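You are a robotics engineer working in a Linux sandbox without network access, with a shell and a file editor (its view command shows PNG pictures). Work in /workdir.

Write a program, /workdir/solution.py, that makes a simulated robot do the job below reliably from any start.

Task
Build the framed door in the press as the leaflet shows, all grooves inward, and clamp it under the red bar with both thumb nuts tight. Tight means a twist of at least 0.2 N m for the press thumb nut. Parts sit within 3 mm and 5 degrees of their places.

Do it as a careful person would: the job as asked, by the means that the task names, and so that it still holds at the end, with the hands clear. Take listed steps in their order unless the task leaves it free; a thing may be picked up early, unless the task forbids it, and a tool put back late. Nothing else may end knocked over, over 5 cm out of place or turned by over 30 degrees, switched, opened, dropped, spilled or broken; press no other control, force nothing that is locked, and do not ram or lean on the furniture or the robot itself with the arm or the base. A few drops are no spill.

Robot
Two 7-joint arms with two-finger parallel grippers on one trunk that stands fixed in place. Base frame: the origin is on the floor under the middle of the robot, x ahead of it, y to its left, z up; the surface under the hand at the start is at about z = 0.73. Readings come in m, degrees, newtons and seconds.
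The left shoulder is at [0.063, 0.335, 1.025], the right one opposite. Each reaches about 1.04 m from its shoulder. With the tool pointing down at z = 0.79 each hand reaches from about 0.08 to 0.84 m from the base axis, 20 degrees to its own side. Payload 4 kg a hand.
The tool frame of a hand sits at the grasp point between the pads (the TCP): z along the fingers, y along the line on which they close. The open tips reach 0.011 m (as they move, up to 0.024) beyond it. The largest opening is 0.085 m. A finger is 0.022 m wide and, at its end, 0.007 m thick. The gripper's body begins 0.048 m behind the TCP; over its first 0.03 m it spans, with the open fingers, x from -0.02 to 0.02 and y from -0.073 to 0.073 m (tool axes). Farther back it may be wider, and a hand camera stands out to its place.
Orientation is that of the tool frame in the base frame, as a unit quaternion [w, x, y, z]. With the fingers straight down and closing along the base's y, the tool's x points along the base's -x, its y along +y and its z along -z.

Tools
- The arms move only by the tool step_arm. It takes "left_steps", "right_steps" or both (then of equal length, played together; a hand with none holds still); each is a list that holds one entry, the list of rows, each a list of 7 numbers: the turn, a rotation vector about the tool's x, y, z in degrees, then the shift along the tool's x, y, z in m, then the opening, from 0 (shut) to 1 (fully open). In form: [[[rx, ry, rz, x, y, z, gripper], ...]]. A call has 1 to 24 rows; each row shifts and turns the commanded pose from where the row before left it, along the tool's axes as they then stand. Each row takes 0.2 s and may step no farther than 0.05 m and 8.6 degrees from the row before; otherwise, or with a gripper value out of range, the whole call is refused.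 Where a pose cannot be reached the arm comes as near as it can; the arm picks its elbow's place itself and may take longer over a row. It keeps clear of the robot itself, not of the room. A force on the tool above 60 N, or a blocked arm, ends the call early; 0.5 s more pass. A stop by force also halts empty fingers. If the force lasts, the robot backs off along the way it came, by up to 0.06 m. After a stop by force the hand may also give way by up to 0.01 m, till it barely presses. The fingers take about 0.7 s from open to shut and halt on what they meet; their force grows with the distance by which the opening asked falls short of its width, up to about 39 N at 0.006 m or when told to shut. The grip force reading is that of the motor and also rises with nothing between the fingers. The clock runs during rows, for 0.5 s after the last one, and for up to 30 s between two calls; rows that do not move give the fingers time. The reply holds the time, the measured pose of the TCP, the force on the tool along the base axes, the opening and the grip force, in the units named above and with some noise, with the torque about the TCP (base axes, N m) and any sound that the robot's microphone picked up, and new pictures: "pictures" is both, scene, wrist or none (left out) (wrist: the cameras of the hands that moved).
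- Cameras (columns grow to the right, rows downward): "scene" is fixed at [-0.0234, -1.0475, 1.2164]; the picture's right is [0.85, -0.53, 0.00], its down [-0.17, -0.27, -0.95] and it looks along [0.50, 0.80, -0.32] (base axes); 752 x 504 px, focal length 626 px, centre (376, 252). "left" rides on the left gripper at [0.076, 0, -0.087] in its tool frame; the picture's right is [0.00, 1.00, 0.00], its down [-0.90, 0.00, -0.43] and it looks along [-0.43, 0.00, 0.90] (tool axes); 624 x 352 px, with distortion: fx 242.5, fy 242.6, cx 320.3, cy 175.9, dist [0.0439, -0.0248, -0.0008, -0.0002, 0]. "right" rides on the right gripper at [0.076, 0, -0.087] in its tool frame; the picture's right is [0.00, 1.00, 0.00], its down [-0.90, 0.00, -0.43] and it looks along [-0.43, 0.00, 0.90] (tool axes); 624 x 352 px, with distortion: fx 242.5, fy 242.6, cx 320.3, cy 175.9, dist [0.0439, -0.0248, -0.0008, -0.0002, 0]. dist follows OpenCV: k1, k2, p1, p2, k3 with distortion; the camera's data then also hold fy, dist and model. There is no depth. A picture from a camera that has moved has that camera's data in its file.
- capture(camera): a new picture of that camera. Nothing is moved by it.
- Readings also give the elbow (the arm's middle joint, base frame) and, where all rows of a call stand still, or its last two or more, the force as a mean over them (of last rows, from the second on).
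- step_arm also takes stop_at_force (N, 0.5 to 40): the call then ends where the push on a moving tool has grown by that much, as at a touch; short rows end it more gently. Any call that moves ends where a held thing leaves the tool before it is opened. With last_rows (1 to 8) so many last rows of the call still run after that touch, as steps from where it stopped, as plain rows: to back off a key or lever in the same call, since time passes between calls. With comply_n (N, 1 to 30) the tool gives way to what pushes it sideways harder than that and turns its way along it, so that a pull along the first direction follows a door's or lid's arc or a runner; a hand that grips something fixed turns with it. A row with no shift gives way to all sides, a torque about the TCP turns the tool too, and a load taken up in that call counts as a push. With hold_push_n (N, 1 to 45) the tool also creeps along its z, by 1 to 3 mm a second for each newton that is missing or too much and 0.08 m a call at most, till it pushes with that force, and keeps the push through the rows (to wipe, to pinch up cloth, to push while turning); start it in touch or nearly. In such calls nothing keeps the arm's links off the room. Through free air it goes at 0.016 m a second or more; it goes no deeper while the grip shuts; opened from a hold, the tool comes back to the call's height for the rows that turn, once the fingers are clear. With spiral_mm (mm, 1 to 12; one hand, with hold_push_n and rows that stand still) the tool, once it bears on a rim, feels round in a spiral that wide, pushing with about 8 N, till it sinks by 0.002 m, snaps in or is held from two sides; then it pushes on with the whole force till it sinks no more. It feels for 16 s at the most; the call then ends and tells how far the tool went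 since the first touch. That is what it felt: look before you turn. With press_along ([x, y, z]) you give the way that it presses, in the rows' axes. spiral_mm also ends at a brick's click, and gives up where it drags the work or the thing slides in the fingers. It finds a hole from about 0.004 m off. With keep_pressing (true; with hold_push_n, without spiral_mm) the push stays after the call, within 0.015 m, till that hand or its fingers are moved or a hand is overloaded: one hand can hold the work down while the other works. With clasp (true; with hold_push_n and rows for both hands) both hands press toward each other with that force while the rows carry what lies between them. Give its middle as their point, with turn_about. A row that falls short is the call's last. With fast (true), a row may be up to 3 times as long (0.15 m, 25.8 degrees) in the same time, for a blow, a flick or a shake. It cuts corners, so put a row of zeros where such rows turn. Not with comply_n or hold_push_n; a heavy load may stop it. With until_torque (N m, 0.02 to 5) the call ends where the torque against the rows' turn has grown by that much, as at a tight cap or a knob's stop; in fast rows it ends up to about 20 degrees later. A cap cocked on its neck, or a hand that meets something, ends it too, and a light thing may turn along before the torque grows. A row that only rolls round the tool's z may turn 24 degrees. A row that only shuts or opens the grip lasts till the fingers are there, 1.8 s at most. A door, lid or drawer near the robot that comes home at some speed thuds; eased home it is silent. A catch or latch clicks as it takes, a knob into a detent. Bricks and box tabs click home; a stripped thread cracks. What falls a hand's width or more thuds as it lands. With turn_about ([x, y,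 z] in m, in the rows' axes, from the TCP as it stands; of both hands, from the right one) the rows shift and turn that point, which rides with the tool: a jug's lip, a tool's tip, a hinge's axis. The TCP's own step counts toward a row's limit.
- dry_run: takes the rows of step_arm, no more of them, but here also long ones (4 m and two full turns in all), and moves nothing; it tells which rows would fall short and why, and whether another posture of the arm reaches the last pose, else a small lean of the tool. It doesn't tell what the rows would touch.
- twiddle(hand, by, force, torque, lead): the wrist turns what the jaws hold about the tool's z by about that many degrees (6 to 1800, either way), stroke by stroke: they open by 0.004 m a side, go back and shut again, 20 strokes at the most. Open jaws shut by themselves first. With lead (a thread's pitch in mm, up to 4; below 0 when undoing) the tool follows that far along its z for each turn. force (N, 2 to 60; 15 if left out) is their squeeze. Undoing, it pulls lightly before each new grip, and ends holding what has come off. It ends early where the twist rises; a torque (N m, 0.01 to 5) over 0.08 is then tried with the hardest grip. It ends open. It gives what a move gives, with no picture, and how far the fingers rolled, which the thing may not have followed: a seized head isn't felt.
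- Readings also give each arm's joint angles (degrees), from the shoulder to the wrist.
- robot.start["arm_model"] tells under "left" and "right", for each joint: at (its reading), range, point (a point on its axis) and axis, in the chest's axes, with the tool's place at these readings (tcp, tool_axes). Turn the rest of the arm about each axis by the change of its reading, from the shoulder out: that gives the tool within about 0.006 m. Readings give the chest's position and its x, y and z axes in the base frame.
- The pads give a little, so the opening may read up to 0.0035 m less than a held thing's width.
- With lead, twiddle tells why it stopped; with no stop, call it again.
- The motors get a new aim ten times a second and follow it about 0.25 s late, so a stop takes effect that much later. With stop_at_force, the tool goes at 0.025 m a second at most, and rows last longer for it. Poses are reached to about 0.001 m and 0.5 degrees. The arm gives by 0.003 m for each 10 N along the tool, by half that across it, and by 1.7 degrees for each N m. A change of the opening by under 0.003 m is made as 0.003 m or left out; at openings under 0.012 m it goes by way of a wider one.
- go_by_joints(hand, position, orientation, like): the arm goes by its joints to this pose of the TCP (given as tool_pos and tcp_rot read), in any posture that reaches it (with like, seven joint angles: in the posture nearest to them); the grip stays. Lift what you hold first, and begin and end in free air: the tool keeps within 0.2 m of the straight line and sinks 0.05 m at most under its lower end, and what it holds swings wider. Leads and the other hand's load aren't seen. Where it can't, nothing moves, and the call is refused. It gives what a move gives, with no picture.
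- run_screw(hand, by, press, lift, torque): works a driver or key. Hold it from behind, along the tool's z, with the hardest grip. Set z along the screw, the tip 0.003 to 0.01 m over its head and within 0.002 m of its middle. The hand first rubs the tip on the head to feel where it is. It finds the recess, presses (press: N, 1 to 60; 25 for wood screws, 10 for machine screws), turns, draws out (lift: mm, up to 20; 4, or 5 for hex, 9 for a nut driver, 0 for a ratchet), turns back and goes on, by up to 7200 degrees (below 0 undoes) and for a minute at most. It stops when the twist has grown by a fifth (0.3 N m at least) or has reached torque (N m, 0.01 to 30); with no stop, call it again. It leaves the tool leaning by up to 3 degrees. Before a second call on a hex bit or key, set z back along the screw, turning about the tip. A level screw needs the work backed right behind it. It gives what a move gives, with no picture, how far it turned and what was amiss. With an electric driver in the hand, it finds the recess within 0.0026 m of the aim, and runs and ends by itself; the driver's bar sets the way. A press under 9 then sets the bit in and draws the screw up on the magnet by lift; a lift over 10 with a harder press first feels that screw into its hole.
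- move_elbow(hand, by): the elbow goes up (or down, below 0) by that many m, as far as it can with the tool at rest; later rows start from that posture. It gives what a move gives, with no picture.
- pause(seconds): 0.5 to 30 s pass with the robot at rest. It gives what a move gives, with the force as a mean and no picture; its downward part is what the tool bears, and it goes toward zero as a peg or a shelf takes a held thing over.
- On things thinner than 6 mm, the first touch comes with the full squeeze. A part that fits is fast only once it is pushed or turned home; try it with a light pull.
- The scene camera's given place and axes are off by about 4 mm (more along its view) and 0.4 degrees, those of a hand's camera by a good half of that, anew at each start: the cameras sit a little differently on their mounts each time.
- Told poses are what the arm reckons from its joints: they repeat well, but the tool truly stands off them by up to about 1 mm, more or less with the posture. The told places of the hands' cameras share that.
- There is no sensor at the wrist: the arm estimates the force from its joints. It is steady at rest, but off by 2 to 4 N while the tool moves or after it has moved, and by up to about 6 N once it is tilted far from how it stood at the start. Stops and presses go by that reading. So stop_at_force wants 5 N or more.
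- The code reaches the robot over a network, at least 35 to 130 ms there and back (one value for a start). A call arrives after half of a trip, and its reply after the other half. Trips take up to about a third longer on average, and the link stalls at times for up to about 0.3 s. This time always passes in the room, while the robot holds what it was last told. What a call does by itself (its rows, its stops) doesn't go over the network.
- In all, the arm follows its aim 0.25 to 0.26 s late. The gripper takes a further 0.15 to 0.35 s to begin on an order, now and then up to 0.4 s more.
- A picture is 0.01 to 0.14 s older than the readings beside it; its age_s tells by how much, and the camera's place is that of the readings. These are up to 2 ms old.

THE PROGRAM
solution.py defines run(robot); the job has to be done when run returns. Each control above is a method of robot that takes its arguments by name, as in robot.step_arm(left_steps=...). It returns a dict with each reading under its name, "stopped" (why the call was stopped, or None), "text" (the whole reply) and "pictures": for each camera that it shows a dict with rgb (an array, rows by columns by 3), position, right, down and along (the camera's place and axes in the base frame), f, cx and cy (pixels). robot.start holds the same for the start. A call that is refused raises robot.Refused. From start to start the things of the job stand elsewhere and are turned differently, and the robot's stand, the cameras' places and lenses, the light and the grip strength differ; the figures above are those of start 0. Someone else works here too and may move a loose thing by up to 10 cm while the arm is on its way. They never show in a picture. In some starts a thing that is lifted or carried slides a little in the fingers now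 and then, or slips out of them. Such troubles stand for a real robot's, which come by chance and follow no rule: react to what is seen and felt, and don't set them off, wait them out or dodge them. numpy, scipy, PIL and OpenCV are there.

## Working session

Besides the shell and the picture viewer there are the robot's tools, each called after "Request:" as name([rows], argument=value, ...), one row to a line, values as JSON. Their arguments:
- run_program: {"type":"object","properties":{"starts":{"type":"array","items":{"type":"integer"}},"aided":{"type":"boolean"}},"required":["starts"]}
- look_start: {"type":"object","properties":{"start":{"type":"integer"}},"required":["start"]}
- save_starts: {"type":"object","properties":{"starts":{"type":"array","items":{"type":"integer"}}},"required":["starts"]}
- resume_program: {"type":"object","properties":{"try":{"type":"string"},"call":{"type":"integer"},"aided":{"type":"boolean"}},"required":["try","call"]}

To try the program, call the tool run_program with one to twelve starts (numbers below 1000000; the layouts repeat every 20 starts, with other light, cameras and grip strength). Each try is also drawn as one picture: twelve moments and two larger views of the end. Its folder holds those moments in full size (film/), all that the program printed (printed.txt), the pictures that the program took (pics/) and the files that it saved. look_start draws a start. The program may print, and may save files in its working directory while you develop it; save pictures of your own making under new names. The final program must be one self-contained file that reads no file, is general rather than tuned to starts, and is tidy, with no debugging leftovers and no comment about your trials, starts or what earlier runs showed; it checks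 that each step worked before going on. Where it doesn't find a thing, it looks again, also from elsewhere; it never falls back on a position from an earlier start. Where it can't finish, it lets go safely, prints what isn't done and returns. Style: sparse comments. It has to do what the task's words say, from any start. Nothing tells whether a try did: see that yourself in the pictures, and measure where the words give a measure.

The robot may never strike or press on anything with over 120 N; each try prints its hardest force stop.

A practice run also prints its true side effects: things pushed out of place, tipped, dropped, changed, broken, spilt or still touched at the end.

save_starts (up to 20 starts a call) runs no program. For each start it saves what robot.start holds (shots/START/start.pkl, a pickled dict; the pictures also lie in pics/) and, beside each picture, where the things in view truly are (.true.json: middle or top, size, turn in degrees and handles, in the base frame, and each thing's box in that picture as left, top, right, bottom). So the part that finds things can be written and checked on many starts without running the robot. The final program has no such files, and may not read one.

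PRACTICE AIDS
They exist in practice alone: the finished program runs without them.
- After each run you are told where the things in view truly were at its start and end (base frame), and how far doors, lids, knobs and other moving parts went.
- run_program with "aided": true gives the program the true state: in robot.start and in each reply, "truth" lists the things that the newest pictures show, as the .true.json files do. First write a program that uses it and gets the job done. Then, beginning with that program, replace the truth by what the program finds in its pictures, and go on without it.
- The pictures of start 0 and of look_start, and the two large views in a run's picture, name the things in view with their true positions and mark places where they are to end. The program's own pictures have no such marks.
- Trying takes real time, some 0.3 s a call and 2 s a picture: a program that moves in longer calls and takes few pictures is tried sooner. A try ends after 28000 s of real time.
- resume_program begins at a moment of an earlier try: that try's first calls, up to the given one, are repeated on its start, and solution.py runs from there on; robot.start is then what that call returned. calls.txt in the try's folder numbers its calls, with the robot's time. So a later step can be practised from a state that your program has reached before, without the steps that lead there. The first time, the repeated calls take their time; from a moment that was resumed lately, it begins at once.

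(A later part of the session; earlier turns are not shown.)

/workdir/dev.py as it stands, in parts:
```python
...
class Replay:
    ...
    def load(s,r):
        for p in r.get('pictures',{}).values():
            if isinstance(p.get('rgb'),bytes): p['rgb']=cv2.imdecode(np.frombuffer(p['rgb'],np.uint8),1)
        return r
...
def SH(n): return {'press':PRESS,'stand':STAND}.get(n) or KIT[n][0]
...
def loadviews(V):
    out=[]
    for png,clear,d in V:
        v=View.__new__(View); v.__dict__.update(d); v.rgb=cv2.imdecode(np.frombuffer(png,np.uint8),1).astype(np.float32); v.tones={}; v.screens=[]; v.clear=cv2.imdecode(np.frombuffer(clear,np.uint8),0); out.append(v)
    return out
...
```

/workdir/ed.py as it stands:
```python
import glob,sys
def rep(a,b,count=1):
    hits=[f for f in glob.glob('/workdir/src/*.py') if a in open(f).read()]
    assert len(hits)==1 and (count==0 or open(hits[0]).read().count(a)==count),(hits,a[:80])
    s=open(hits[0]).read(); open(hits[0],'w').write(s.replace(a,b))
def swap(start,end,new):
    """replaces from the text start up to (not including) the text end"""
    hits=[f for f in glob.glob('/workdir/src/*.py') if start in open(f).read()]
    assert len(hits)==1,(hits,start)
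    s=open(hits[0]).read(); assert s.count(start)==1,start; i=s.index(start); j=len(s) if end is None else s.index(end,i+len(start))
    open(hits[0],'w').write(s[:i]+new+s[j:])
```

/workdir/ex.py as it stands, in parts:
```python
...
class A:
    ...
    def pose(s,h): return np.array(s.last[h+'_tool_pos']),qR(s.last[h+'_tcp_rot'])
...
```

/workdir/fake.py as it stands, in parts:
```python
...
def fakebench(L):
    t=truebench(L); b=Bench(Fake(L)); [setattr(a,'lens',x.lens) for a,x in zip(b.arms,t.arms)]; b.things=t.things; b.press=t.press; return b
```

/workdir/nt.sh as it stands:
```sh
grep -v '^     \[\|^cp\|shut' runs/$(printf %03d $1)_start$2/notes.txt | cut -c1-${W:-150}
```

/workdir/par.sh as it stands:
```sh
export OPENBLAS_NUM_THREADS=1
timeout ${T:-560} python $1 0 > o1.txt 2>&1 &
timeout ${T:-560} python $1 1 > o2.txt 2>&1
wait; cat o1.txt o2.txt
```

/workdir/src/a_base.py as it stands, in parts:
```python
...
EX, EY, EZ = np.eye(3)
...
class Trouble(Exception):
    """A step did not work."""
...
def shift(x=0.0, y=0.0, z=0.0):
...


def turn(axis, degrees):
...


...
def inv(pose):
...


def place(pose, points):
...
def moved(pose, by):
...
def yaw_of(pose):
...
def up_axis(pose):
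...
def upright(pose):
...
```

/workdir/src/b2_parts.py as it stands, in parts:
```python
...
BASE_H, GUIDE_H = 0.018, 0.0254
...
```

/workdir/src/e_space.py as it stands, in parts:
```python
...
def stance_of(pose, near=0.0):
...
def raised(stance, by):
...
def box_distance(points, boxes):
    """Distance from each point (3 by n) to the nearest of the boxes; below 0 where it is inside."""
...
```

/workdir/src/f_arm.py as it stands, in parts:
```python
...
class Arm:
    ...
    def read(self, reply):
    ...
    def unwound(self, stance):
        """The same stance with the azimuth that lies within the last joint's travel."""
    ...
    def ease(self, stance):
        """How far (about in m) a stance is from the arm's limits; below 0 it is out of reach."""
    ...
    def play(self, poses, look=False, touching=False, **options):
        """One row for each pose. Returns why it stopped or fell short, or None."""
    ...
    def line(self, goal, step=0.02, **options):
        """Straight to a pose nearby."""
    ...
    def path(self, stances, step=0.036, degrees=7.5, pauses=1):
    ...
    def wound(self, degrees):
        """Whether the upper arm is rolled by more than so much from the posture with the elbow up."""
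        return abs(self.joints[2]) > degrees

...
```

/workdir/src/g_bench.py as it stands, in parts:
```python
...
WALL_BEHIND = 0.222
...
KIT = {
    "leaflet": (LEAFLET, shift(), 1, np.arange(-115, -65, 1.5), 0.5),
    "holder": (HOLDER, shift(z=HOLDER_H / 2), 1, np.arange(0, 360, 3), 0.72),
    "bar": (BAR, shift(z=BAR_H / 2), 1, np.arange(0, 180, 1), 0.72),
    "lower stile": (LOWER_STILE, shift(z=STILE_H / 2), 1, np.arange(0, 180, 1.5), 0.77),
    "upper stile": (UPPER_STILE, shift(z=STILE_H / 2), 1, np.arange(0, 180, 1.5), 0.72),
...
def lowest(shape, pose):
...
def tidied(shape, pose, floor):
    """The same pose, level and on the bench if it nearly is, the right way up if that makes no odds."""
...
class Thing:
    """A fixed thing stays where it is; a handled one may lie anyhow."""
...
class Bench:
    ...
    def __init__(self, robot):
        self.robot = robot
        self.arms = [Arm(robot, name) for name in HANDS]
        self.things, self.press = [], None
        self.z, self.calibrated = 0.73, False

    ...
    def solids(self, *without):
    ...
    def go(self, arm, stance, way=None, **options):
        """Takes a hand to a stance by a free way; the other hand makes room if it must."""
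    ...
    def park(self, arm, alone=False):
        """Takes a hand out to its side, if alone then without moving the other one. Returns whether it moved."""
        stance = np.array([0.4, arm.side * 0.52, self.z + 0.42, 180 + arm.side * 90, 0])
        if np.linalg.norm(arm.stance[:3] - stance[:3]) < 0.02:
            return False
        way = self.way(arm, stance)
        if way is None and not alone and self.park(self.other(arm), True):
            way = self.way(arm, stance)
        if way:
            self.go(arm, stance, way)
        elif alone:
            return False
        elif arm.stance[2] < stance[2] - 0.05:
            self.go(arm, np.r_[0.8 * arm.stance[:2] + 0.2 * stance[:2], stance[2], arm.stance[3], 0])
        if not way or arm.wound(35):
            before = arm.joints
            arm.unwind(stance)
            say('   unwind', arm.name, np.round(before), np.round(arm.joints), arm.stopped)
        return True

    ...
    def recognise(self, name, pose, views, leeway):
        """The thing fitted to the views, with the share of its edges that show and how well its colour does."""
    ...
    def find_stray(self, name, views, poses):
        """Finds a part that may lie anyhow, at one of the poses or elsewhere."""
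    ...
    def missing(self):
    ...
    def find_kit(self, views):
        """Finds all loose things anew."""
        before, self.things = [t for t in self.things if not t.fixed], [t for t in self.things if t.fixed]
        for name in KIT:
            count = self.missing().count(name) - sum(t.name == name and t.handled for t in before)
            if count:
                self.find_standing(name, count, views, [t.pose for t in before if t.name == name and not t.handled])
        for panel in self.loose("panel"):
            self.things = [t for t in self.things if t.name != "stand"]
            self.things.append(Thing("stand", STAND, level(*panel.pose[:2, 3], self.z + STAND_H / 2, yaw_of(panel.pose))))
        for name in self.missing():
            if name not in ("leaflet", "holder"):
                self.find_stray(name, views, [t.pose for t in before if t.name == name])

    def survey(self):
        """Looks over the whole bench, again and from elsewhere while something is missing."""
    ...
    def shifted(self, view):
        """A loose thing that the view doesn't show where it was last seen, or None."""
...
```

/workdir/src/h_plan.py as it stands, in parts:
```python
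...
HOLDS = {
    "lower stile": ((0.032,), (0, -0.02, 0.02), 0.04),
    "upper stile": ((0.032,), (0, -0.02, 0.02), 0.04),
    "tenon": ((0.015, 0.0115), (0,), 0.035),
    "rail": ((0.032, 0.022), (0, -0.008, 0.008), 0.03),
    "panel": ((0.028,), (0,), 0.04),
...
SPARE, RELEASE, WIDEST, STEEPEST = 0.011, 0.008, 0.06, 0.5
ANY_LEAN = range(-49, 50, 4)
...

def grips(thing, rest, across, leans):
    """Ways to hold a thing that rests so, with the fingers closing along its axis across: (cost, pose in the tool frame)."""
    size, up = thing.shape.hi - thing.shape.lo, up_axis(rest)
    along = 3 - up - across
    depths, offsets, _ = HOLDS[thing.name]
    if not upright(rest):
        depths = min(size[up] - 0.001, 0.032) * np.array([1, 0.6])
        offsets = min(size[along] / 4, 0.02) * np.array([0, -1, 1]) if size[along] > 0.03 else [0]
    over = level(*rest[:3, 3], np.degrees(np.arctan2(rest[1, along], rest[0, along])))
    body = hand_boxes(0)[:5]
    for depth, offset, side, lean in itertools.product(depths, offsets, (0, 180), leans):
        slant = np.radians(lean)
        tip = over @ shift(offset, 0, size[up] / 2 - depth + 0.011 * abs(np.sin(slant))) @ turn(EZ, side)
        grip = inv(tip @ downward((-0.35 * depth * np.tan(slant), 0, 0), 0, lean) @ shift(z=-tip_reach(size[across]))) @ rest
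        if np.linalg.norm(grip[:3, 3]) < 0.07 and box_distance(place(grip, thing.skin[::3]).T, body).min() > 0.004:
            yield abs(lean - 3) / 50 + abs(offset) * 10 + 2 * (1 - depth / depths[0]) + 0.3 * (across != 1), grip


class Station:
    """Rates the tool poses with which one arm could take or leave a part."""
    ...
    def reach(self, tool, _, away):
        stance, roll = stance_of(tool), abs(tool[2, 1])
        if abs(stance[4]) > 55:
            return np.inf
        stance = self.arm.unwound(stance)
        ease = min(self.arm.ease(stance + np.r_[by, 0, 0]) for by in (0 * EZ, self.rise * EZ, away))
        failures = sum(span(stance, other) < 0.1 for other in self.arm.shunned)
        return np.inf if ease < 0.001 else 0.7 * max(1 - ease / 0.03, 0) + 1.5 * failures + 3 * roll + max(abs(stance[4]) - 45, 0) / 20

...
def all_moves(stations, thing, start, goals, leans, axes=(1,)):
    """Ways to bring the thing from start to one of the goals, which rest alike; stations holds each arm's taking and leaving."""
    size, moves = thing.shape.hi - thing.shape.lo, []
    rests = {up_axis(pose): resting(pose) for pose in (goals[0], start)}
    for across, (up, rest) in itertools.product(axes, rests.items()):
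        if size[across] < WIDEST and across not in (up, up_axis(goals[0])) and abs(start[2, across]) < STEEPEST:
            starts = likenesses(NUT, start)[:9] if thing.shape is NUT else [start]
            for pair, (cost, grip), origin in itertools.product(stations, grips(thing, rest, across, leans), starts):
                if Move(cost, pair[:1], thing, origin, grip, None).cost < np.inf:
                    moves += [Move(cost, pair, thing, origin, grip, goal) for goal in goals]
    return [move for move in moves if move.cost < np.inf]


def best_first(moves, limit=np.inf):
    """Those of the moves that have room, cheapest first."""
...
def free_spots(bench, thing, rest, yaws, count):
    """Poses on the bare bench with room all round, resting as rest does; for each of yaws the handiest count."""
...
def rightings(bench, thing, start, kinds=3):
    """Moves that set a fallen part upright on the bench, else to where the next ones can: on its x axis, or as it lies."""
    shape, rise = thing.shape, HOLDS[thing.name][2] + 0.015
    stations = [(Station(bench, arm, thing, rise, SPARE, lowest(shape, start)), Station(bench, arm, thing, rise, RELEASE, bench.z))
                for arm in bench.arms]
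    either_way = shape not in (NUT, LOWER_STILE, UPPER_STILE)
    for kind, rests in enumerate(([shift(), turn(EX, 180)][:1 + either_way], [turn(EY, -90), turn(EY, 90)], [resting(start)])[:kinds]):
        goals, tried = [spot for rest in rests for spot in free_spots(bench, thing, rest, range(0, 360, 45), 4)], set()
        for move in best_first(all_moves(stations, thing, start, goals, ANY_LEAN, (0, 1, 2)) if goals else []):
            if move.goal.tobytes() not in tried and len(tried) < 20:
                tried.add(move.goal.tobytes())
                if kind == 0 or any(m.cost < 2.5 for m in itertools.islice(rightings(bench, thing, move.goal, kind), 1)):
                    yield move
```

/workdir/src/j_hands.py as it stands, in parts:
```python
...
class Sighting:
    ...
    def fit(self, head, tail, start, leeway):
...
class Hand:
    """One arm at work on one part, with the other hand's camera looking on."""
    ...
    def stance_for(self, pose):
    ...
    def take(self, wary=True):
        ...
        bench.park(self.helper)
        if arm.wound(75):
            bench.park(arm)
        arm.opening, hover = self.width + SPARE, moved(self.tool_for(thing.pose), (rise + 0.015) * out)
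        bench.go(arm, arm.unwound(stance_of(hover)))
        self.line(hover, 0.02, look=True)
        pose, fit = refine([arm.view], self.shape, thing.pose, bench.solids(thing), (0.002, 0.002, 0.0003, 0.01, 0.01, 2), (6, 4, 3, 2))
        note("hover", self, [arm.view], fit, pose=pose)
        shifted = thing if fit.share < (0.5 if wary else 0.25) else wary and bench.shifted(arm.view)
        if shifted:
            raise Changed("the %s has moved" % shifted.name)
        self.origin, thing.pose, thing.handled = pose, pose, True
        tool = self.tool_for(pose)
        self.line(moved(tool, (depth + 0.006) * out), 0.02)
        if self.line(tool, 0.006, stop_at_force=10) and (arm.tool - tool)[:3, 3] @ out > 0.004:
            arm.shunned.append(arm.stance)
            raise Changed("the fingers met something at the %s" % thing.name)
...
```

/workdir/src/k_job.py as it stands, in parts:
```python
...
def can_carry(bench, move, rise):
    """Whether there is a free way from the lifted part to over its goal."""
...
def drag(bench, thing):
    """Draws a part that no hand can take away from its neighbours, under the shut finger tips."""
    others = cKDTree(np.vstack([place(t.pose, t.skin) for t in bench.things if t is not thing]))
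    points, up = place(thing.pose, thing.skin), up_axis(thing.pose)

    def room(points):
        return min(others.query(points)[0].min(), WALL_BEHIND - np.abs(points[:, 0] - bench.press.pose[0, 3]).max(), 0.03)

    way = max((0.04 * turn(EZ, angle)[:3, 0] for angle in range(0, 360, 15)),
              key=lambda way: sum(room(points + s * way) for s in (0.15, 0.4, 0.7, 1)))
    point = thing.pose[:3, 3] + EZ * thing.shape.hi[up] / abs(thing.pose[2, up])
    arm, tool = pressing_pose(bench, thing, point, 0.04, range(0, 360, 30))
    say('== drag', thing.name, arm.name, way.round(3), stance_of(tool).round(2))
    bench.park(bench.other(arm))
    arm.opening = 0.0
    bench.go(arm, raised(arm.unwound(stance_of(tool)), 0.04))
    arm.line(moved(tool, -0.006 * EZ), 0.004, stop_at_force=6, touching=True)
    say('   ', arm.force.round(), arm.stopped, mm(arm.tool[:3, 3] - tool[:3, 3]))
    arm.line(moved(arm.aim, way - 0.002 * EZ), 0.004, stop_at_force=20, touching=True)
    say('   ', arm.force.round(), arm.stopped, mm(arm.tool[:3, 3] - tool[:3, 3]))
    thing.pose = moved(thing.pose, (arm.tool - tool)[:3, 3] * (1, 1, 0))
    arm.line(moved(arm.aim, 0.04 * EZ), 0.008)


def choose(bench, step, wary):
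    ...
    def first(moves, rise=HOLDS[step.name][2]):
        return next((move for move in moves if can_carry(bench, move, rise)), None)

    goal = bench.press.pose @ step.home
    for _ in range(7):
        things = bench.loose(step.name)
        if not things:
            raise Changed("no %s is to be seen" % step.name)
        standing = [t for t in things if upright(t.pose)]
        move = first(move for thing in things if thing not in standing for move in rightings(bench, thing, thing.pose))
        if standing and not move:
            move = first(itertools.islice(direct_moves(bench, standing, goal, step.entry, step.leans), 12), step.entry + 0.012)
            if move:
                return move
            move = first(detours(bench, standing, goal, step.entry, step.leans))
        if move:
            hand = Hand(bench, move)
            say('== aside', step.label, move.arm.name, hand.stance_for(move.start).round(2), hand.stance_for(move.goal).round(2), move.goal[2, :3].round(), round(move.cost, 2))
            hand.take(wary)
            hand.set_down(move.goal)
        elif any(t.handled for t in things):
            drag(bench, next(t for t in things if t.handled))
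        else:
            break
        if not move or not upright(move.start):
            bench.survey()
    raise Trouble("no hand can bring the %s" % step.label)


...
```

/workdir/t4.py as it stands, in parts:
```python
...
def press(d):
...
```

```bash
cd /workdir && cat > t36.py <<'E'
exec(open('fake.py').read())
def surveybench(run,st,call):
    V,T=pickle.load(open(f'runs/{run:03d}_start{st}/survey_{call}.pkl','rb'))
    b=fakebench(st); b.things=[]
    for n,p,f in T: t=Thing(n,SH(n),p); t.fixed=f; b.things.append(t)
    b.press=b.things[0]; b.z=b.press.pose[2,3]-BASE_H
    for a in b.arms: b.park(a)
    return b,loadviews(V)
def show(b,th,n=6):
    print(th.name,th.pose[:3,3].round(3),th.pose[2,:3].round(2),'yaw y',round(np.degrees(np.arctan2(th.pose[1,1],th.pose[0,1]))))
    for m in itertools.islice(rightings(b,th,th.pose),n):
        h=Hand(b,m); print('  ',m.arm.name,h.stance_for(m.start).round(2),h.stance_for(m.goal).round(2),m.goal[2,:3].round(),round(m.cost,2),can_carry(b,m,HOLDS[th.name][2]))
if __name__=='__main__' and len(sys.argv)>3:
    b,V=surveybench(*map(int,sys.argv[1:4]))
    for th in b.things:
        if not th.fixed and not upright(th.pose): show(b,th)
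E
python t36.py 23 60 170; ls runs/023_start63/survey_* | sort -t_ -k3 -n | tr '\n' ' ' | sed 's/runs.023_start63.survey_//g'; python t36.py 23 63 101;  W=120 bash nt.sh 23 63 | tail -12
```

```text
lower stile [ 0.313 -0.11   0.879] [-1. -0.  0.] yaw y -90
74.pkl 101.pkl 133.pkl 161.pkl 188.pkl 222.pkl 257.pkl 292.pkl 327.pkl 360.pkl 393.pkl 421.pkl 454.pkl 481.pkl 513.pkl 541.pkl 573.pkl 608.pkl 641.pkl 674.pkl 709.pkl 737.pkl 772.pkl 805.pkl 838.pkl 871.pkl 904.pkl 937.pkl 972.pkl 1000.pkl 1032.pkl 1065.pkl 1098.pkl 1131.pkl 1164.pkl 1197.pkl 1230.pkl 1258.pkl 1290.pkl 1323.pkl 1356.pkl 1391.pkl 1424.pkl 1459.pkl 1492.pkl lower stile [ 0.418 -0.022  0.749] [0.   0.87 0.49] yaw y -180
1424 survey missing []
== drag lower stile left [0.   0.04 0.  ] [ 3.900e-01 -3.000e-02  7.700e-01  9.257e+01  7.000e+00]
    [1. 0. 1.] stopped in row 12 (left hand): the force on the tool changed by as much as was asked; the commanded pose 
    [ 0. -5.  6.] None [1.0, 39.1, -1.4]
   stray lower stile (array([0.391, 0.009, 0.74 ]), array([-0.  ,  1.  , -0.05]), np.float64(0.78), np.int64(1050), np.f
1459 survey missing []
== drag lower stile left [-0.   -0.04  0.  ] [ 3.900e-01  2.000e-02  7.700e-01 -8.722e+01  7.000e+00]
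    [0. 0. 3.] stopped in row 12 (left hand): the force on the tool changed by as much as was asked; the commanded pose 
    [1. 1. 6.] None [0.1, -39.2, 0.6]
   stray lower stile (array([ 0.389, -0.022,  0.74 ]), array([ 0.  ,  0.99, -0.14]), np.float64(0.81), np.int64(1064), n
1492 survey missing []
TROUBLE 1492 no hand can bring the lower stile
```

```bash
cd /workdir && cat > t37.py <<'E'
sys_argv=__import__('sys').argv
exec(open('t36.py').read())
b,V=surveybench(23,60,170); th=[t for t in b.things if t.name=='lower stile'][0]; print(th.pose,b.z)
st=[(Station(b,a,th,.055,SPARE,lowest(th.shape,th.pose)),Station(b,a,th,.055,RELEASE,b.z)) for a in b.arms]
goals=list(free_spots(b,th,shift(),range(0,360,45),4)); print(len(goals),[(g[:2,3].round(2).tolist(),round(yaw_of(g))) for g in goals])
M=all_moves(st,th,th.pose,goals,ANY_LEAN,(0,1,2)); print(len(M))
for a in b.arms:
    for c,g in grips(th,shift(),1,[-45,45]):
        s=a.unwound(stance_of(th.pose@inv(g)))
        if abs(s[4])<55: print(a.name,s.round(2),round(a.ease(s),3))
E
python t37.py
```

```text
[[ 0.      0.0015 -1.      0.3128]
 [-0.     -1.     -0.0015 -0.1096]
 [-1.     -0.      0.      0.8791]
 [ 0.      0.      0.      1.    ]] 0.7290513548522474
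16 [([0.41, -0.61], 0), ([0.41, 0.35], 45), ([0.39, -0.51], 45), ([0.29, 0.01], 90), ([0.29, 0.09], 90), ([0.31, 0.27], 90), ([0.59, -0.19], 90), ([0.43, -0.63], 135), ([0.41, -0.61], 180), ([0.41, 0.35], -135), ([0.39, -0.51], -135), ([0.29, 0.01], -90), ([0.29, 0.09], -90), ([0.31, 0.27], -90), ([0.59, -0.19], -90), ([0.43, -0.63], -45)]
0
left [  0.3   -0.11   0.88 180.09  45.  ] -0.084
left [  0.3   -0.11   0.9  180.09  45.  ] -0.084
left [  0.3   -0.11   0.86 180.09  45.  ] -0.084
right [  0.3   -0.11   0.88 180.09  45.  ] -0.081
right [  0.3   -0.11   0.9  180.09  45.  ] -0.081
right [  0.3   -0.11   0.86 180.09  45.  ] -0.081
```

```bash
cd /workdir && cat > t37.py <<'E'
exec(open('t36.py').read())
for c in sorted(int(f.split('_')[-1][:-4]) for f in glob.glob('runs/023_start60/survey_*'))[:6]:
    b,V=surveybench(23,60,c); th=[t for t in b.things if t.name=='lower stile'][0]; b.things.remove(th)
    print(c,th.pose[:3,3].round(3),'z axis',th.pose[:3,2].round(2),[b.recognise(th.name,p,V,(0.003, 0.003, 0.003, 6, 6, 6)).support for p in (th.pose,th.pose@turn(EY,180))])
L=pickle.load(open('runs/023_start60/log.pkl','rb'))
tr={}
for n,k,r in L[-60:]:
    for t in r.get('truth',[]): tr[t['name'],tuple(np.round(t['centre'],2))]=t
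for t in tr.values(): print(t['name'],t['centre'],t['yaw'],t['tilt'])
E
python t37.py; W=150 bash nt.sh 23 60 | sed -n 8,30p
```

```text
74 [ 0.508 -0.202  0.758] z axis [ 0.07 -1.   -0.01] [np.int64(1474), np.int64(1044)]
124 [ 0.612 -0.19   0.738] z axis [1. 0. 0.] [np.int64(1392), np.int64(1215)]
170 [ 0.313 -0.11   0.879] z axis [-1. -0.  0.] [np.int64(897), np.int64(477)]
202 [0.318 0.033 0.738] z axis [-1.    0.06  0.  ] [np.int64(1283), np.int64(112)]
255 [ 0.615 -0.088  0.879] z axis [-0. -1.  0.] [np.int64(1357), np.int64(694)]
307 [ 0.593 -0.19   0.752] z axis [ 0. -0.  1.] [np.int64(3063), np.int64(1659)]
door stile [0.483, -0.18, 0.77] -90.0 0
door stile [0.483, -0.18, 0.915] 90.0 180
door rail [0.483, -0.308, 0.843] 90.0 0
door rail [0.483, -0.052, 0.843] -90.0 0
loose tenon [0.483, -0.053, 0.892] 90.0 1
loose tenon [0.483, -0.307, 0.793] -90.0 1
loose tenon [0.483, -0.053, 0.793] -90.0 1
loose tenon [0.483, -0.307, 0.892] -90.0 1
centre panel [0.483, -0.181, 0.842] 90.0 0
clamp bar [0.484, -0.179, 0.949] 90.0 0
press thumb nut [0.483, -0.358, 0.969] -144.0 0
press thumb nut [0.443, -0.556, 0.739] -113.0 0
panel holder [0.592, -0.491, 0.742] -92.0 0
soft-close damper [0.28, 0.65, 0.74] -90.0 0
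press thumb nut [0.444, -0.555, 0.77] -113.0 0
press thumb nut [0.482, -0.001, 1.049] -90.0 1
leaflet [0.626, 0.215, 0.875] -90.0 0
rail holder [0.458, 0.294, 0.739] -94.0 0
press thumb nut [0.483, -0.002, 1.009] -90.0 0
press thumb nut [0.484, -0.002, 0.986] -90.0 1
press thumb nut [0.483, -0.002, 0.977] -93.0 0
press thumb nut [0.483, -0.002, 0.969] -105.0 0
TROUBLE 45 the lower stile slipped out of the fingers
   unwind right [-78.  32. -89.  74.  32. 102.  87.] [-26.  10.   5.  76.  -1.  94. 120.] None
   stray lower stile (array([ 0.508, -0.202,  0.758]), array([-0.03,  1.  , -0.01]), np.float64(0.85), np.int64(1474), np.float32(1.0))
74 survey missing []
== aside lower stile right [ 0.53 -0.2   0.77  3.92  4.87] [  0.61  -0.21   0.75 -90.     3.  ] [0. 1. 0.] 1.58
   unwind right [-168.  -19. -114.   75.  -17.   97.  140.] [-25.  10.   5.  76.  -1.  94. 120.] None
80 hover lower stile r d[0.3 0.1 -0.4 0 0 0] 93/93
91 measure lower stile r 32/32 301/312 v[-0.1 -0.3 0.4 -0.2 0 -0.1]
93 lower lower stile r off[-0.4 0.8 -1.1 0.2 0 0.1] gap44.8 F[0 0 0] row 8 
   stray lower stile (array([ 0.612, -0.19 ,  0.738]), array([ 0.  , -1.  ,  0.02]), np.float64(0.88), np.int64(1392), np.float32(1.0))
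124 survey missing []
== aside lower stile right [  0.61  -0.2    0.75  90.17 -45.  ] [ 0.31 -0.1   0.89 90.   45.  ] [1. 0. 0.] 1.76
   unwind right [-167.  -18. -114.   75.  -17.   97.  140.] [-27.  10.   3.  76.  -1.  94. 120.] None
130 hover lower stile r d[-1.3 -0.2 0 0 0.1 0] 87/87
138 measure lower stile r 57/58 0/0 v[-0.1 -0.3 -0.4 0.1 0.1 -0.2]
140 lower lower stile r off[0 0.3 -0.2 -0.1 0 -0.1] gap45.1 F[2.0 -1.0 -2.0] row 8 
   unwind right [ 12.  13.  56.  78. -11.  95. 132.] [-24.  10.   6.  76.  -1.  93. 121.] None
   stray lower stile (array([ 0.313, -0.11 ,  0.88 ]), array([-1.,  0.,  0.]), np.float64(0.91), np.int64(897), np.float32(1.0))
170 survey missing []
== drag lower stile left [0.01  0.039 0.   ] [  0.31  -0.1    1.05 -41.5    7.  ]
    [-1. -1.  1.] stopped in row 12 (left hand): the force on the tool changed by as much as was asked; the commanded pose now lies on the row's line,
    [-1. -2.  4.] None [10.8, 39.3, 0.4]
   unwind left [-66.  17. -52.  74.  13.  96. 107.] [-26.  10.   5.  76.  -1.  94. 121.] None
```

```bash
cd /workdir && for s in 60 61 62 63 64 65; do W=110 bash nt.sh 23 $s | grep -E 'hover|measure|checked' | python -c "
import sys,re
for l in sys.stdin:
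    m=re.findall(r'(\d+)/(\d+)',l); a=sum(int(x) for x,y in m); b=sum(int(y) for x,y in m)
    if (a<.6*b or b<40) and not 'nut r 3' in l and not 'nut r 2' in l: print($s,l.rstrip())
"; done; W=140 bash nt.sh 23 60 | grep -E '^(TROUBLE|== (aside|drag))' | tail -32 | cut -c1-100
```

```text
60 970 hover rail r d[-0.2 -0.1 3.0 0 -0.3 0] 22/174
60 1105 hover tenon r d[0.5 -0.8 0 0 0 -1.4] 51/105
60 2072 measure bar l 2/32 21/183 v[0.4 0.7 -3.4 0 -0.1 0]
61 348 hover tenon r d[0 0 0 0 0 0] 0/0
61 381 hover tenon r d[-1.2 -0.1 2.7 0 0.2 0] 22/23
61 844 hover nut r d[0.6 0.1 0 0 0 0] 46/89
61 899 measure nut r 42/68 52/97 v[-0.3 0.2 0.1 0 0.8 0]
64 149 measure tenon l 47/87 61/102 v[-0.9 0.2 2.2 0 1.1 0]
64 439 hover tenon r d[3.0 -0.1 0 0 0 -0.6] 54/105
== drag rail left [ 0.028 -0.028  0.   ] [ 0.38  0.04  0.78 28.56  7.  ]
== drag rail left [-0.04  0.    0.  ] [ 3.900e-01  5.000e-02  7.800e-01 -9.143e+01  7.000e+00]
== aside left rail left [3.6000e-01 3.0000e-02 7.7000e-01 1.8205e+02 2.9900e+00] [ 3.1e-01 -5.0e-02 
== aside left rail right [ 3.10e-01 -6.00e-02  7.50e-01  9.02e+01  4.30e+01] [ 3.20e-01 -6.00e-02  7
TROUBLE 970 the rail has moved
== aside left rail left [ 3.0000e-01 -1.0000e-02  7.5000e-01  2.7069e+02  4.3000e+01] [ 3.3e-01  9.0
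TROUBLE 1105 the tenon has moved
TROUBLE 1150 the tenon slipped out of the fingers
== aside upper right tenon left [  0.42  -0.22   0.77 178.58  24.05] [ 3.20e-01  2.00e-02  7.60e-01 
== aside upper right tenon left [ 3.2000e-01  2.0000e-02  7.5000e-01  2.2497e+02 -4.5000e+01] [ 3.1e
TROUBLE 1370 the upper stile slipped out of the fingers
== drag upper stile left [-0.04  0.    0.  ] [  0.41  -0.26   0.77 121.11  23.  ]
== drag upper stile left [ 0.01  -0.039  0.   ] [  0.39  -0.27   0.77 146.01   7.  ]
== drag upper stile left [-0.   -0.04  0.  ] [ 0.39 -0.3   0.77 86.    7.  ]
== drag upper stile right [0.   0.04 0.  ] [ 0.39 -0.33  0.77 85.92  7.  ]
== drag upper stile left [-0.   -0.04  0.  ] [ 0.39 -0.3   0.77 86.17  7.  ]
== drag upper stile right [0.   0.04 0.  ] [  0.39  -0.31   0.77 -93.88   7.  ]
== drag upper stile left [-0.   -0.04  0.  ] [ 0.39 -0.3   0.77 86.34  7.  ]
TROUBLE 1634 no hand can bring the upper stile
== drag upper stile right [-0.   -0.04  0.  ] [  0.39  -0.31   0.77 -93.64   7.  ]
== drag upper stile right [-0.01  -0.039  0.   ] [  0.39  -0.34   0.77 -93.83   7.  ]
== drag upper stile right [-0.   -0.04  0.  ] [ 0.38 -0.39  0.77 85.96  7.  ]
== aside upper stile right [  0.38  -0.42   0.75  85.6  -45.  ] [ 3.1e-01  5.0e-02  8.9e-01 -9.0e+01
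== drag upper stile left [0.028 0.028 0.   ] [  0.31   0.07   1.05 -17.78   7.  ]
== aside upper stile right [  0.29   0.23   0.75  97.16 -45.  ] [  0.31   0.13   0.89 -90.    45.  ]
== aside upper stile left [3.3000e-01 1.5000e-01 8.8000e-01 3.6016e+02 4.5000e+01] [  0.4    0.33   
TROUBLE 1959 no hand can bring the upper stile
TROUBLE 2026 the bar slipped out of the fingers
== aside red bar left [ 3.0000e-01 -1.5000e-01  7.7000e-01  2.1092e+02 -3.9050e+01] [3.30e-01 7.00e-
== aside red bar left [ 3.2000e-01  5.0000e-02  7.5000e-01  2.2511e+02 -4.5000e+01] [3.60e-01 6.00e-
== aside red bar right [ 3.6000e-01  4.0000e-02  9.4000e-01  1.3406e+02 -5.1000e+01] [  0.33   0.1  
TROUBLE 2249 the nut slipped out of the fingers
```

```bash
cd /workdir && W=150 bash nt.sh 23 60 | sed 's/np.float[0-9]*//g; s/np.int64//g; s/array//g' | grep -v 'unwind\|way ' | awk '/^9[0-9][0-9] |^10[0-4]/ {p=1} /^1047/{p=0} p' | head -30;  W=150 bash nt.sh 23 60 | sed 's/np.float[0-9]*//g; s/np.int64//g; s/array//g' | grep -v 'unwind\|way ' | awk '/^177[0-9] / {p=1} /^1959/{p=0} p' | head -30; cat > t37.py <<'E'
exec(open('t36.py').read())
for c in sorted(int(f.split('_')[-1][:-4]) for f in glob.glob('runs/023_start60/survey_*')):
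    if not 1730<c<1960: continue
    b,V=surveybench(23,60,c); th=[t for t in b.things if t.name=='upper stile'][0]; b.things.remove(th)
    print(c,th.pose[:3,3].round(3),'z axis',th.pose[:3,2].round(2),[b.recognise(th.name,p,V,(0.003, 0.003, 0.003, 6, 6, 6)).support for p in (th.pose,th.pose@turn(EY,180))])
E
python t37.py
```

```text
912 survey missing []
== aside left rail left [3.6000e-01 3.0000e-02 7.7000e-01 1.8205e+02 2.9900e+00] [ 3.1e-01 -5.0e-02  7.6e-01  4.5e+02  3.0e+00] [0. 1. 0.] 3.01
918 hover rail l d[-0.4 -0.2 -0.4 0.1 -0.2 0] 169/174
930 measure rail l 146/153 153/171 v[0.1 0 0.6 -0.1 -0.4 0]
932 lower rail l off[0.3 0.8 -0.3 0.2 0.1 0.1] gap44.8 F[-2.0 -1.0 2.0] row 8 
   stray rail (([ 0.312, -0.07 ,  0.739]), ([-0.  , -1.  , -0.01]), (0.85), (1035), (1.0))
964 survey missing []
== aside left rail right [ 3.10e-01 -6.00e-02  7.50e-01  9.02e+01  4.30e+01] [ 3.20e-01 -6.00e-02  7.90e-01  2.25e+02 -4.70e+01] [0. 0. 1.] 1.7
970 hover rail r d[-0.2 -0.1 3.0 0 -0.3 0] 22/174
TROUBLE 970 the rail has moved
   stray rail (([ 0.298, -0.003,  0.739]), ([ 0.01,  1.  , -0.  ]), (0.88), (942), (1.0))
999 survey missing []
== aside left rail left [ 3.0000e-01 -1.0000e-02  7.5000e-01  2.7069e+02  4.3000e+01] [ 3.3e-01  9.0e-02  7.9e-01  1.8e+02 -4.7e+01] [0. 0. 1.] 1.7
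1003 hover rail l d[-0.1 -0.7 -1.1 0 0.1 0] 170/174
1013 measure rail l 115/117 189/200 v[0.2 0.2 0.1 0 -0.4 0]
1015 lower rail l off[-0.1 -0.8 0.8 0.1 -0.2 0.1] gap44.8 F[-2.0 0 0] row 8 
   stray rail (([0.315, 0.091, 0.78 ]), ([-0., -0., -1.]), (0.97), (948), (1.0))
1771 survey missing []
== aside upper stile right [  0.38  -0.42   0.75  85.6  -45.  ] [ 3.1e-01  5.0e-02  8.9e-01 -9.0e+01  4.5e+01] [-1.  0.  0.] 1.76
1776 hover upper stile r d[1.3 -0.2 -0.3 0 0.1 0] 87/87
   wide [0.0, 0.0, -1.4, 0.0, 0.0, 0.0] 0.7 0.7 0.216 0.217
1788 measure upper stile r 58/58 152/244 v[0.2 -0.1 -0.8 0 -0.1 0.1]
1790 lower upper stile r off[-0.4 0.4 1.2 0.1 -0.1 0.3] gap44.8 F[0 1.0 2.0] row 8 
   stray upper stile (([0.314, 0.071, 0.88 ]), ([1., 0., 0.]), (0.88), (955), (1.0))
1823 survey missing []
== drag upper stile left [0.028 0.028 0.   ] [  0.31   0.07   1.05 -17.78   7.  ]
    [-2. -0.  1.] stopped in row 12 (left hand): the force on the tool changed by as much as was asked; the commanded pose now lies on the row's line,
    [-3. -2.  6.] None [29.7, 27.6, 0.8]
   stray upper stile (([0.291, 0.236, 0.738]), ([ 0.  , -1.  ,  0.05]), (0.87), (1188), (1.0))
1854 survey missing []
== aside upper stile right [  0.29   0.23   0.75  97.16 -45.  ] [  0.31   0.13   0.89 -90.    45.  ] [-1.  0.  0.] 1.76
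1861 hover upper stile r d[0.8 -0.2 -0.7 0 0 0] 85/85
1873 measure upper stile r 58/58 235/243 v[0.8 -0.2 -1.2 0 -0.2 0]
1875 lower upper stile r off[-1.0 0.5 -0.2 -0.1 0 0.1] gap44.8 F[1.0 2.0 3.0] row 8 
   stray upper stile (([0.312, 0.15 , 0.879]), ([-1., -0., -0.]), (0.88), (533), (1.0))
1909 survey missing []
== aside upper stile left [3.3000e-01 1.5000e-01 8.8000e-01 3.6016e+02 4.5000e+01] [  0.4    0.33   0.77 225.   -45.  ] [0. 0. 1.] 0.96
1912 hover upper stile l d[0 -0.2 -1.4 0.3 0 0] 77/77
1924 measure upper stile l 37/38 148/153 v[-0.3 0.1 -1.1 0.1 -0.2 -0.1]
1926 lower upper stile l off[-0.5 -0.5 0.1 -0.1 0.1 0.2] gap18.1 F[-2.0 -1.0 1.0] row 8 
   stray upper stile (([0.393, 0.331, 0.752]), ([-0.  , -0.01,  1.  ]), (0.95), (842), (1.0))
1737 [ 0.383 -0.379  0.738] z axis [-1.    0.07  0.  ] [np.int64(1228), np.int64(1099)]
1771 [ 0.384 -0.411  0.738] z axis [-1.    0.08  0.  ] [np.int64(1318), np.int64(1085)]
1823 [0.314 0.071 0.879] z axis [-1.  0.  0.] [np.int64(957), np.int64(472)]
1854 [0.291 0.236 0.738] z axis [-0.99 -0.12  0.  ] [np.int64(1183), np.int64(980)]
1909 [0.312 0.15  0.879] z axis [1. 0. 0.] [np.int64(533), np.int64(427)]
1959 [0.393 0.331 0.752] z axis [ 0. -0.  1.] [np.int64(838), np.int64(349)]
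```

```bash
cd /workdir && cat > e2.py <<'E'
from ed import *
# lost parts stay known as handled
rep('''        self.things, self.press = [], None
''','''        self.things, self.lost, self.press = [], [], None
''')
rep('''        before, self.things = [t for t in self.things if not t.fixed], [t for t in self.things if t.fixed]
''','''        before, self.things = [t for t in self.things if not t.fixed] + self.lost, [t for t in self.things if t.fixed]
''')
rep('''                self.find_stray(name, views, [t.pose for t in before if t.name == name])
''','''                self.find_stray(name, views, [t.pose for t in before if t.name == name])
        self.lost = [t for name in KIT for t in [t for t in before if t.name == name and t.handled][:self.missing().count(name)]]
''')
# escape
rep('''        """Whether the upper arm is rolled by more than so much from the posture with the elbow up."""
        return abs(self.joints[2]) > degrees''','''        """Whether the wrist is turned over, or the upper arm rolled by more than so much from the posture with the elbow up."""
        return abs(self.joints[2]) > degrees or abs(self.joints[4]) > 130 or self.joints[5] < 0''')
rep('''        if way:
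            self.go(arm, stance, way)
        elif alone:
            return False
        elif arm.stance[2] < stance[2] - 0.05:
            self.go(arm, np.r_[0.8 * arm.stance[:2] + 0.2 * stance[:2], stance[2], arm.stance[3], 0])
        if not way or arm.wound(35):
''','''        if way is None and alone:
            return False
        stuck = way is None or arm.play(arm.path(way))
        if stuck and arm.stance[2] < stance[2] - 0.05:
            above = np.r_[0.8 * arm.stance[:2] + 0.2 * stance[:2], stance[2], arm.stance[3], 0]
            arm.play(arm.path(self.way(arm, above) or [raised(arm.stance, stance[2] - arm.stance[2])]))
            if arm.stance[2] < stance[2] - 0.12:
                raise Trouble("the %s hand can't be raised" % arm.name)
        if stuck or arm.wound(35):
''')
# grips far from the middle
rep('''def grips(thing, rest, across, leans):
    """Ways to hold a thing that rests so, with the fingers closing along its axis across: (cost, pose in the tool frame)."""''',
'''def grips(thing, rest, across, leans, lever):
    """Ways to hold a thing that rests so, across that axis and within lever of its middle: (cost, pose in the tool frame)."""''')
rep('np.linalg.norm(grip[:3, 3]) < 0.07','np.linalg.norm(grip[:3, 3]) < lever')
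rep('''    for across, (up, rest) in itertools.product(axes, rests.items()):
''','''    lever = 0.07 if len(rests) > 1 else np.inf
    for across, (up, rest) in itertools.product(axes, rests.items()):
''')
rep('grips(thing, rest, across, leans), starts)','grips(thing, rest, across, leans, lever), starts)')
swap('''        goals, tried = [spot for rest''',None,'''        goals, moves = [spot for rest in rests for spot in free_spots(bench, thing, rest, range(0, 360, 45), 4)], {}
        for move in best_first(all_moves(stations, thing, start, goals, ANY_LEAN, (0, 1, 2)) if goals else []):
            moves.setdefault(move.goal.tobytes(), move)
            if len(moves) == 14:
                break
        for move in moves.values() if kind else ():
            move.cost += next((onward.cost for onward in rightings(bench, thing, move.goal, kind)), np.inf)
        yield from sorted(move for move in moves.values() if move.cost < np.inf)
''')
rep('''        return np.inf if ease < 0.001 else 0.7 * max(1 - ease / 0.03, 0) + 1.5 * failures + 3 * roll + max(abs(stance[4]) - 45, 0) / 20''',
'''        strain = 0.7 * max(1 - ease / 0.03, 0) + 0.5 * (ease < 0.006) + 3 * roll + max(abs(stance[4]) - 45, 0) / 20
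        return np.inf if ease < 0.001 else strain + 1.5 * failures''')
swap('''    others = cKDTree(np.vstack([place(t.pose, t.skin) for t in bench.things if t is not thing]))
    points, up''','''    point = thing.pose[:3, 3] + EZ''','''    others = cKDTree(np.vstack([place(t.pose, t.skin) for t in bench.things if t is not thing]))
    points, up = place(thing.pose, thing.skin), up_axis(thing.pose)
    middle = points[np.linalg.norm(points - thing.pose[:3, 3], axis=1) < 0.045]

    def room(points):
        return min(others.query(points, distance_upper_bound=0.03)[0].min(), 0.03,
                   WALL_BEHIND + 0.02 - np.abs(points[:, 0] - bench.press.pose[0, 3]).max())

    def gain(way):
        passing = min(room(points + s * way) for s in np.linspace(0.2, 1, 9))
        return room(middle + way) + 6 * min(passing - 0.6 * room(points) - 0.001, 0) - 0.05 * np.linalg.norm(way)

    along = np.degrees(np.arctan2(*thing.pose[1::-1, np.argmax(np.linalg.norm(thing.pose[:2, :3] * thing.shape.hi, axis=0))]))
    way = max((length * turn(EZ, along + angle)[:3, 0] for length in (0.03, 0.06, 0.12, 0.2) for angle in range(0, 360, 15)), key=gain)
''')
rep('''    arm.line(moved(arm.aim, way - 0.002 * EZ), 0.004, stop_at_force=20, touching=True)
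''','''    arm.line(moved(arm.aim, -0.007 * EZ), 0.003, touching=True)
    say('   ', arm.force.round())
    arm.line(moved(arm.aim, way), 0.004, stop_at_force=25, touching=True)
''')
rep('''        elif any(t.handled for t in things):
            drag(bench, next(t for t in things if t.handled))
''','''        elif low:
            drag(bench, low[0])
''')
rep('''        standing = [t for t in things if upright(t.pose)]
''','''        standing = [t for t in things if upright(t.pose)]
        low = [t for t in things if t.handled and t.pose[2, 3] - lowest(t.shape, t.pose) < 0.04]
''')
rep('''        shifted = thing if fit.share < (0.5 if wary else 0.25) else wary and bench.shifted(arm.view)''',
'''        shifted = thing if fit.seen.sum() and fit.share < (0.5 if wary else 0.25) else wary and bench.shifted(arm.view)''')
E
python e2.py && cat > t37.py <<'E'
exec(open('t36.py').read())
def say(*a):
    if 'drag' in a[0]: print('  DRAG',a[2][0],a[3][:2])
for st,c,name in [[(60,170,'lower stile'),(60,1823,'upper stile'),(60,1400,'upper stile')],[(63,101,'lower stile'),(63,1492,'lower stile'),(60,709,'rail')]][int(sys.argv[1])]:
    b,V=surveybench(23,st,c); th=[t for t in b.things if t.name==name and not t.fixed][0]; t0=time.time(); print(st,c,name,th.pose[:3,3].round(3),th.pose[2,:3].round(2))
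    for _ in range(5):
        if upright(th.pose): print('  OK',round(time.time()-t0)); break
        m=next((m for m in rightings(b,th,th.pose) if can_carry(b,m,HOLDS[th.name][2])),None)
        if not m: drag(b,th); [b.park(a) for a in b.arms]; continue
        h=Hand(b,m); print('  ',m.arm.name,h.stance_for(m.start).round(2),h.stance_for(m.goal).round(2),m.goal[2,:3].round(),round(m.cost,2)); th.pose=tidied(th.shape,m.goal,b.z)
E
bash par.sh t37.py; T=400 bash par.sh t34.py | grep -v 'OK [0-9]$' | cut -c1-170
```

```text
60 170 lower stile [ 0.313 -0.11   0.879] [-1. -0.  0.]
   left [  0.31  -0.11   1.02 360.09   3.  ] [  0.31  -0.09   1.02 135.     3.  ] [-1.  0.  0.] 0.96
   right [  0.32  -0.1    0.88 -45.    45.  ] [  0.59  -0.2    0.77  90.   -45.  ] [0. 0. 1.] 0.96
  OK 10
60 1823 upper stile [0.314 0.071 0.879] [ 1. -0.  0.]
   right [  0.31   0.07   1.02 179.85   3.  ] [ 0.31  0.15  1.02 45.    3.  ] [1. 0. 0.] 0.96
   left [  0.32   0.16   0.88 405.    45.  ] [  0.4    0.33   0.77 225.   -45.  ] [0. 0. 1.] 0.96
  OK 9
60 1400 upper stile [ 0.407 -0.262  0.738] [ 0. -1. -0.]
  DRAG l [ 0.004 -0.2  ]
   right [  0.41  -0.47   0.75  91.11 -45.  ] [  0.31   0.05   0.89 -90.    45.  ] [-1.  0.  0.] 2.72
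   left [  0.33   0.07   0.88 360.    45.  ] [  0.31   0.2    0.77 450.   -45.  ] [0. 0. 1.] 0.96
  OK 13
63 101 lower stile [ 0.418 -0.022  0.749] [0.   0.87 0.49]
  DRAG l [-0.12 -0.  ]
   right [ 0.29 -0.01  0.77 90.12 46.87] [  0.55  -0.02   0.89   0.   -47.  ] [1. 0. 0.] 4.97
   right [  0.57  -0.04   0.88 -90.    45.  ] [  0.42  -0.4    0.77 135.   -45.  ] [0. 0. 1.] 0.96
  OK 13
63 1492 lower stile [ 0.389 -0.022  0.74 ] [ 0.    0.99 -0.14]
  DRAG l [0.006 0.029]
  DRAG l [-0.001  0.03 ]
  DRAG l [ 0.001 -0.03 ]
  DRAG l [-0.001  0.03 ]
  DRAG l [ 0.001 -0.03 ]
60 709 rail [0.391 0.045 0.748] [-0.45  0.89  0.  ]
  DRAG l [-0.084  0.086]
   left [  0.31   0.12   0.77 179.22   3.2 ] [  0.31   0.09   0.76 270.     3.  ] [0. 1. 0.] 4.5
   right [  0.31   0.08   0.75 -90.    43.  ] [  0.32  -0.06   0.79 225.   -47.  ] [0. 0. 1.] 1.7
  OK 45
46/0 tenon [-0.07  0.12] [-0.  1.  0.] DRAG l [-0.009  0.029] DRAG l [-0.002  0.06 ] | l w22 -45>45 r-0 c3.1 z OK 18
46/3 bar [ 0.02 -0.02] [-0. -1.  0.] | l w22 -45>45 r0 c3.1 x | l w30 45>-45 r0 c1.2 z OK 22
46/5 tenon [-0.13  0.11] [-0.3  1.   0.1] | r w38 -34>41 r8 c4.6 x | l w8 39>-51 r-0 c1.6 z OK 23
46/6 rail [-0.13  0.24] [1. 0. 0.] DRAG l [ 0.002 -0.03 ] | l w18 43>-47 r-0 c2.1 z OK 12
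46/7 nut [ 0.05 -0.27] [ 0. -0. -1.] | r w26 11>11 r0 c5.2 z | r w26 43>-47 r-0 c3.9 x | l w26 45>-45 r0 c1.8 z OK 168
49/0 tenon [-0.08 -0.17] [-0. -1.  0.] DRAG r [-0.028 -0.117] | r w22 3>3 r0 c3.2 y | l w22 43>-47 r-0 c1.9 z OK 35
49/1 bar [-0.11  0.  ] [0.1 1.  0. ] | r w22 30>-55 r1 c2.7 x | r w30 45>-45 r0 c1.2 z OK 18
49/3 lower stile [-0.08  0.06] [ 0.2 -1.   0. ] DRAG l [-0.009  0.029] | r w45 23>-55 r-1 c2.6 x | l w18 45>-45 r0 c1.0 z OK 12
49/7 tenon [-0.06  0.13] [ 0.1 -1.   0.1] no hand can press on the tenon 6
53/0 tenon [-0.1   0.44] [ 0.  1. -0.] | l w38 15>15 r0 c3.3 y | r w22 43>-47 r0 c1.7 z OK 43
54/4 nut [ 0.08 -0.  ] [ 1. -0. -0.] | r w18 3>3 r-0 c2.7 x | r w26 -47>43 r0 c1.6 z OK 10
54/7 rail [-0.08  0.15] [-0.   1.   0.2] | l w45 -10>3 r2 c3.0 y | l w45 -45>45 r0 c1.8 z OK 41
43/4 tenon [-0.07  0.33] [-0. -1.  0.] | l w38 43>-47 r0 c3.7 x | l w8 43>-47 r-0 c1.5 z OK 21
43/6 lower stile [0.02 0.03] [0. 1. 0.] | r w45 3>3 r0 c4.2 y | r w45 -45>45 r0 c2.7 x | l w18 45>-45 r0 c1.0 z OK 97
43/7 rail [-0.03  0.19] [-0.8 -0.1  0.5] | l w18 35>3 r-7 c1.6 x | r w18 43>-47 r-0 c0.9 z OK 34
43/8 tenon [-0.01  0.26] [-0.   0.9  0.4] DRAG l [ 0.029 -0.008] | l w22 -3>23 r1 c3.7 y | r w22 43>-47 r0 c1.7 z OK 35
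40/0 tenon [-0.08  0.2 ] [0. 1. 0.] DRAG l [-0.057  0.017] | r w22 3>3 r0 c3.0 y | r w22 43>-47 r0 c1.7 z OK 45
```

```bash
cd /workdir && cat > e2.py <<'E'
from ed import *
swap('''    others = cKDTree(np.vstack([place(t.pose, t.skin) for t in bench.things if t is not thing]))
    points, up''','''    point = thing.pose[:3, 3] + EZ''','''    points, up = place(thing.pose, thing.skin), up_axis(thing.pose)
    middle = points[np.linalg.norm(points - thing.pose[:3, 3], axis=1) < 0.045]

    def room(points):
        edge = np.min((WALL_BEHIND + 0.02, 0.72) - np.abs(points - bench.press.pose[:3, 3])[:, :2])
        return min(edge, 0.03, *(box_distance(place(inv(pose), points).T, np.array(shape.boxes)).min() for shape, pose in bench.solids(thing)))

    def gain(way):
        passing = min(room(points[::2] + s * way) for s in np.linspace(0.1, 1, 10))
        return room(middle + way) + 6 * min(passing - min(room(points), 0.002), 0) - 0.04 * np.linalg.norm(way)

    along = np.degrees(np.arctan2(*thing.pose[1::-1, np.argmax(np.linalg.norm(thing.pose[:2, :3] * thing.shape.hi, axis=0))]))
    way = max((length * turn(EZ, along + angle)[:3, 0] for length in (0.03, 0.06, 0.12, 0.2, 0.28) for angle in range(0, 360, 15)), key=gain)
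''')
E
python e2.py; sed -i 's/\[\[(60,170.*\]\]\[int/[[(63,101,"lower stile"),(60,1400,"upper stile")],[(63,1492,"lower stile"),(60,709,"rail")]][int/' t37.py; bash par.sh t37.py; S='46/0 46/6 49/0 49/3 43/8 40/0' bash par.sh t34.py | cut -c1-170; python - <<'E'
exec(open('/workdir/t36.py').read())
b,V=surveybench(23,63,1492)
for t in b.things: print(t.name,t.pose[:3,3].round(3),round(yaw_of(t.pose)))
E
```

```text
63 101 lower stile [ 0.418 -0.022  0.749] [0.   0.87 0.49]
  DRAG l [ 0.001 -0.28 ]
   right [  0.41  -0.33   0.77 -89.88  46.96] [  0.62  -0.1    0.91  45.   -47.  ] [-1.  0.  0.] 5.26
   right [  0.62  -0.07   0.88 135.    45.  ] [  0.42  -0.4    0.77 135.   -45.  ] [0. 0. 1.] 0.96
  OK 13
60 1400 upper stile [ 0.407 -0.262  0.738] [ 0. -1. -0.]
  DRAG l [ 0.001 -0.03 ]
  DRAG l [ 0.001 -0.03 ]
  DRAG l [-0.001  0.03 ]
  DRAG l [ 0.001 -0.03 ]
  DRAG l [-0.001  0.03 ]
63 1492 lower stile [ 0.389 -0.022  0.74 ] [ 0.    0.99 -0.14]
  DRAG l [0.006 0.029]
  DRAG l [-0.001  0.03 ]
  DRAG l [ 0.001 -0.03 ]
  DRAG l [-0.001  0.03 ]
  DRAG l [ 0.001 -0.03 ]
60 709 rail [0.391 0.045 0.748] [-0.45  0.89  0.  ]
  DRAG l [-0.06   0.001]
   left [  0.33   0.04   0.77 179.22   3.2 ] [  0.31   0.09   0.76 450.     3.  ] [0. 1. 0.] 4.5
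   right [  0.31   0.08   0.75 -90.    43.  ] [  0.61  -0.09   0.79  90.   -47.  ] [ 0.  0. -1.] 1.7
  OK 40
46/0 tenon [-0.07  0.12] [-0.  1.  0.] DRAG l [-0.059  0.191] | l w38 15>15 r-0 c3.5 y | r w22 43>-47 r0 c1.7 z OK 40
46/6 rail [-0.13  0.24] [1. 0. 0.] DRAG l [ 0.002 -0.03 ] | l w18 43>-47 r-0 c2.1 z OK 10
49/0 tenon [-0.08 -0.17] [-0. -1.  0.] DRAG r [ 0.017 -0.058] DRAG r [-0.058 -0.105] | r w22 3>3 r0 c3.2 y | l w22 43>-47 r-0 c1.9 z OK 32
49/3 lower stile [-0.08  0.06] [ 0.2 -1.   0. ] DRAG l [-0.009  0.029] | r w45 23>-55 r-1 c2.6 x | l w18 45>-45 r0 c1.0 z OK 11
43/8 tenon [-0.01  0.26] [-0.   0.9  0.4] DRAG l [0.03 0.  ] | l w22 -3>23 r1 c3.6 y | r w22 43>-47 r0 c1.7 z OK 34
40/0 tenon [-0.08  0.2 ] [0. 1. 0.] DRAG l [-0.057  0.017] | r w22 3>3 r0 c3.0 y | r w22 43>-47 r0 c1.7 z OK 43
press [ 0.484 -0.03   0.747] 90
leaflet [0.55  0.344 0.732] -90
holder [0.419 0.296 0.738] -96
bar [ 0.343 -0.073  0.741] 92
upper stile [ 0.274 -0.231  0.753] 90
panel [ 0.577 -0.312  0.792] 81
rail [0.625 0.026 0.78 ] 134
rail [0.466 0.482 0.779] 62
tenon [0.387 0.221 0.755] 85
tenon [0.392 0.272 0.756] 86
tenon [0.397 0.324 0.756] 86
tenon [0.402 0.376 0.754] 86
nut [ 0.487 -0.281  0.738] 0
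nut [ 0.469 -0.341  0.738] 0
stand [ 0.577 -0.312  0.741] 81
lower stile [ 0.389 -0.022  0.74 ] 93
```

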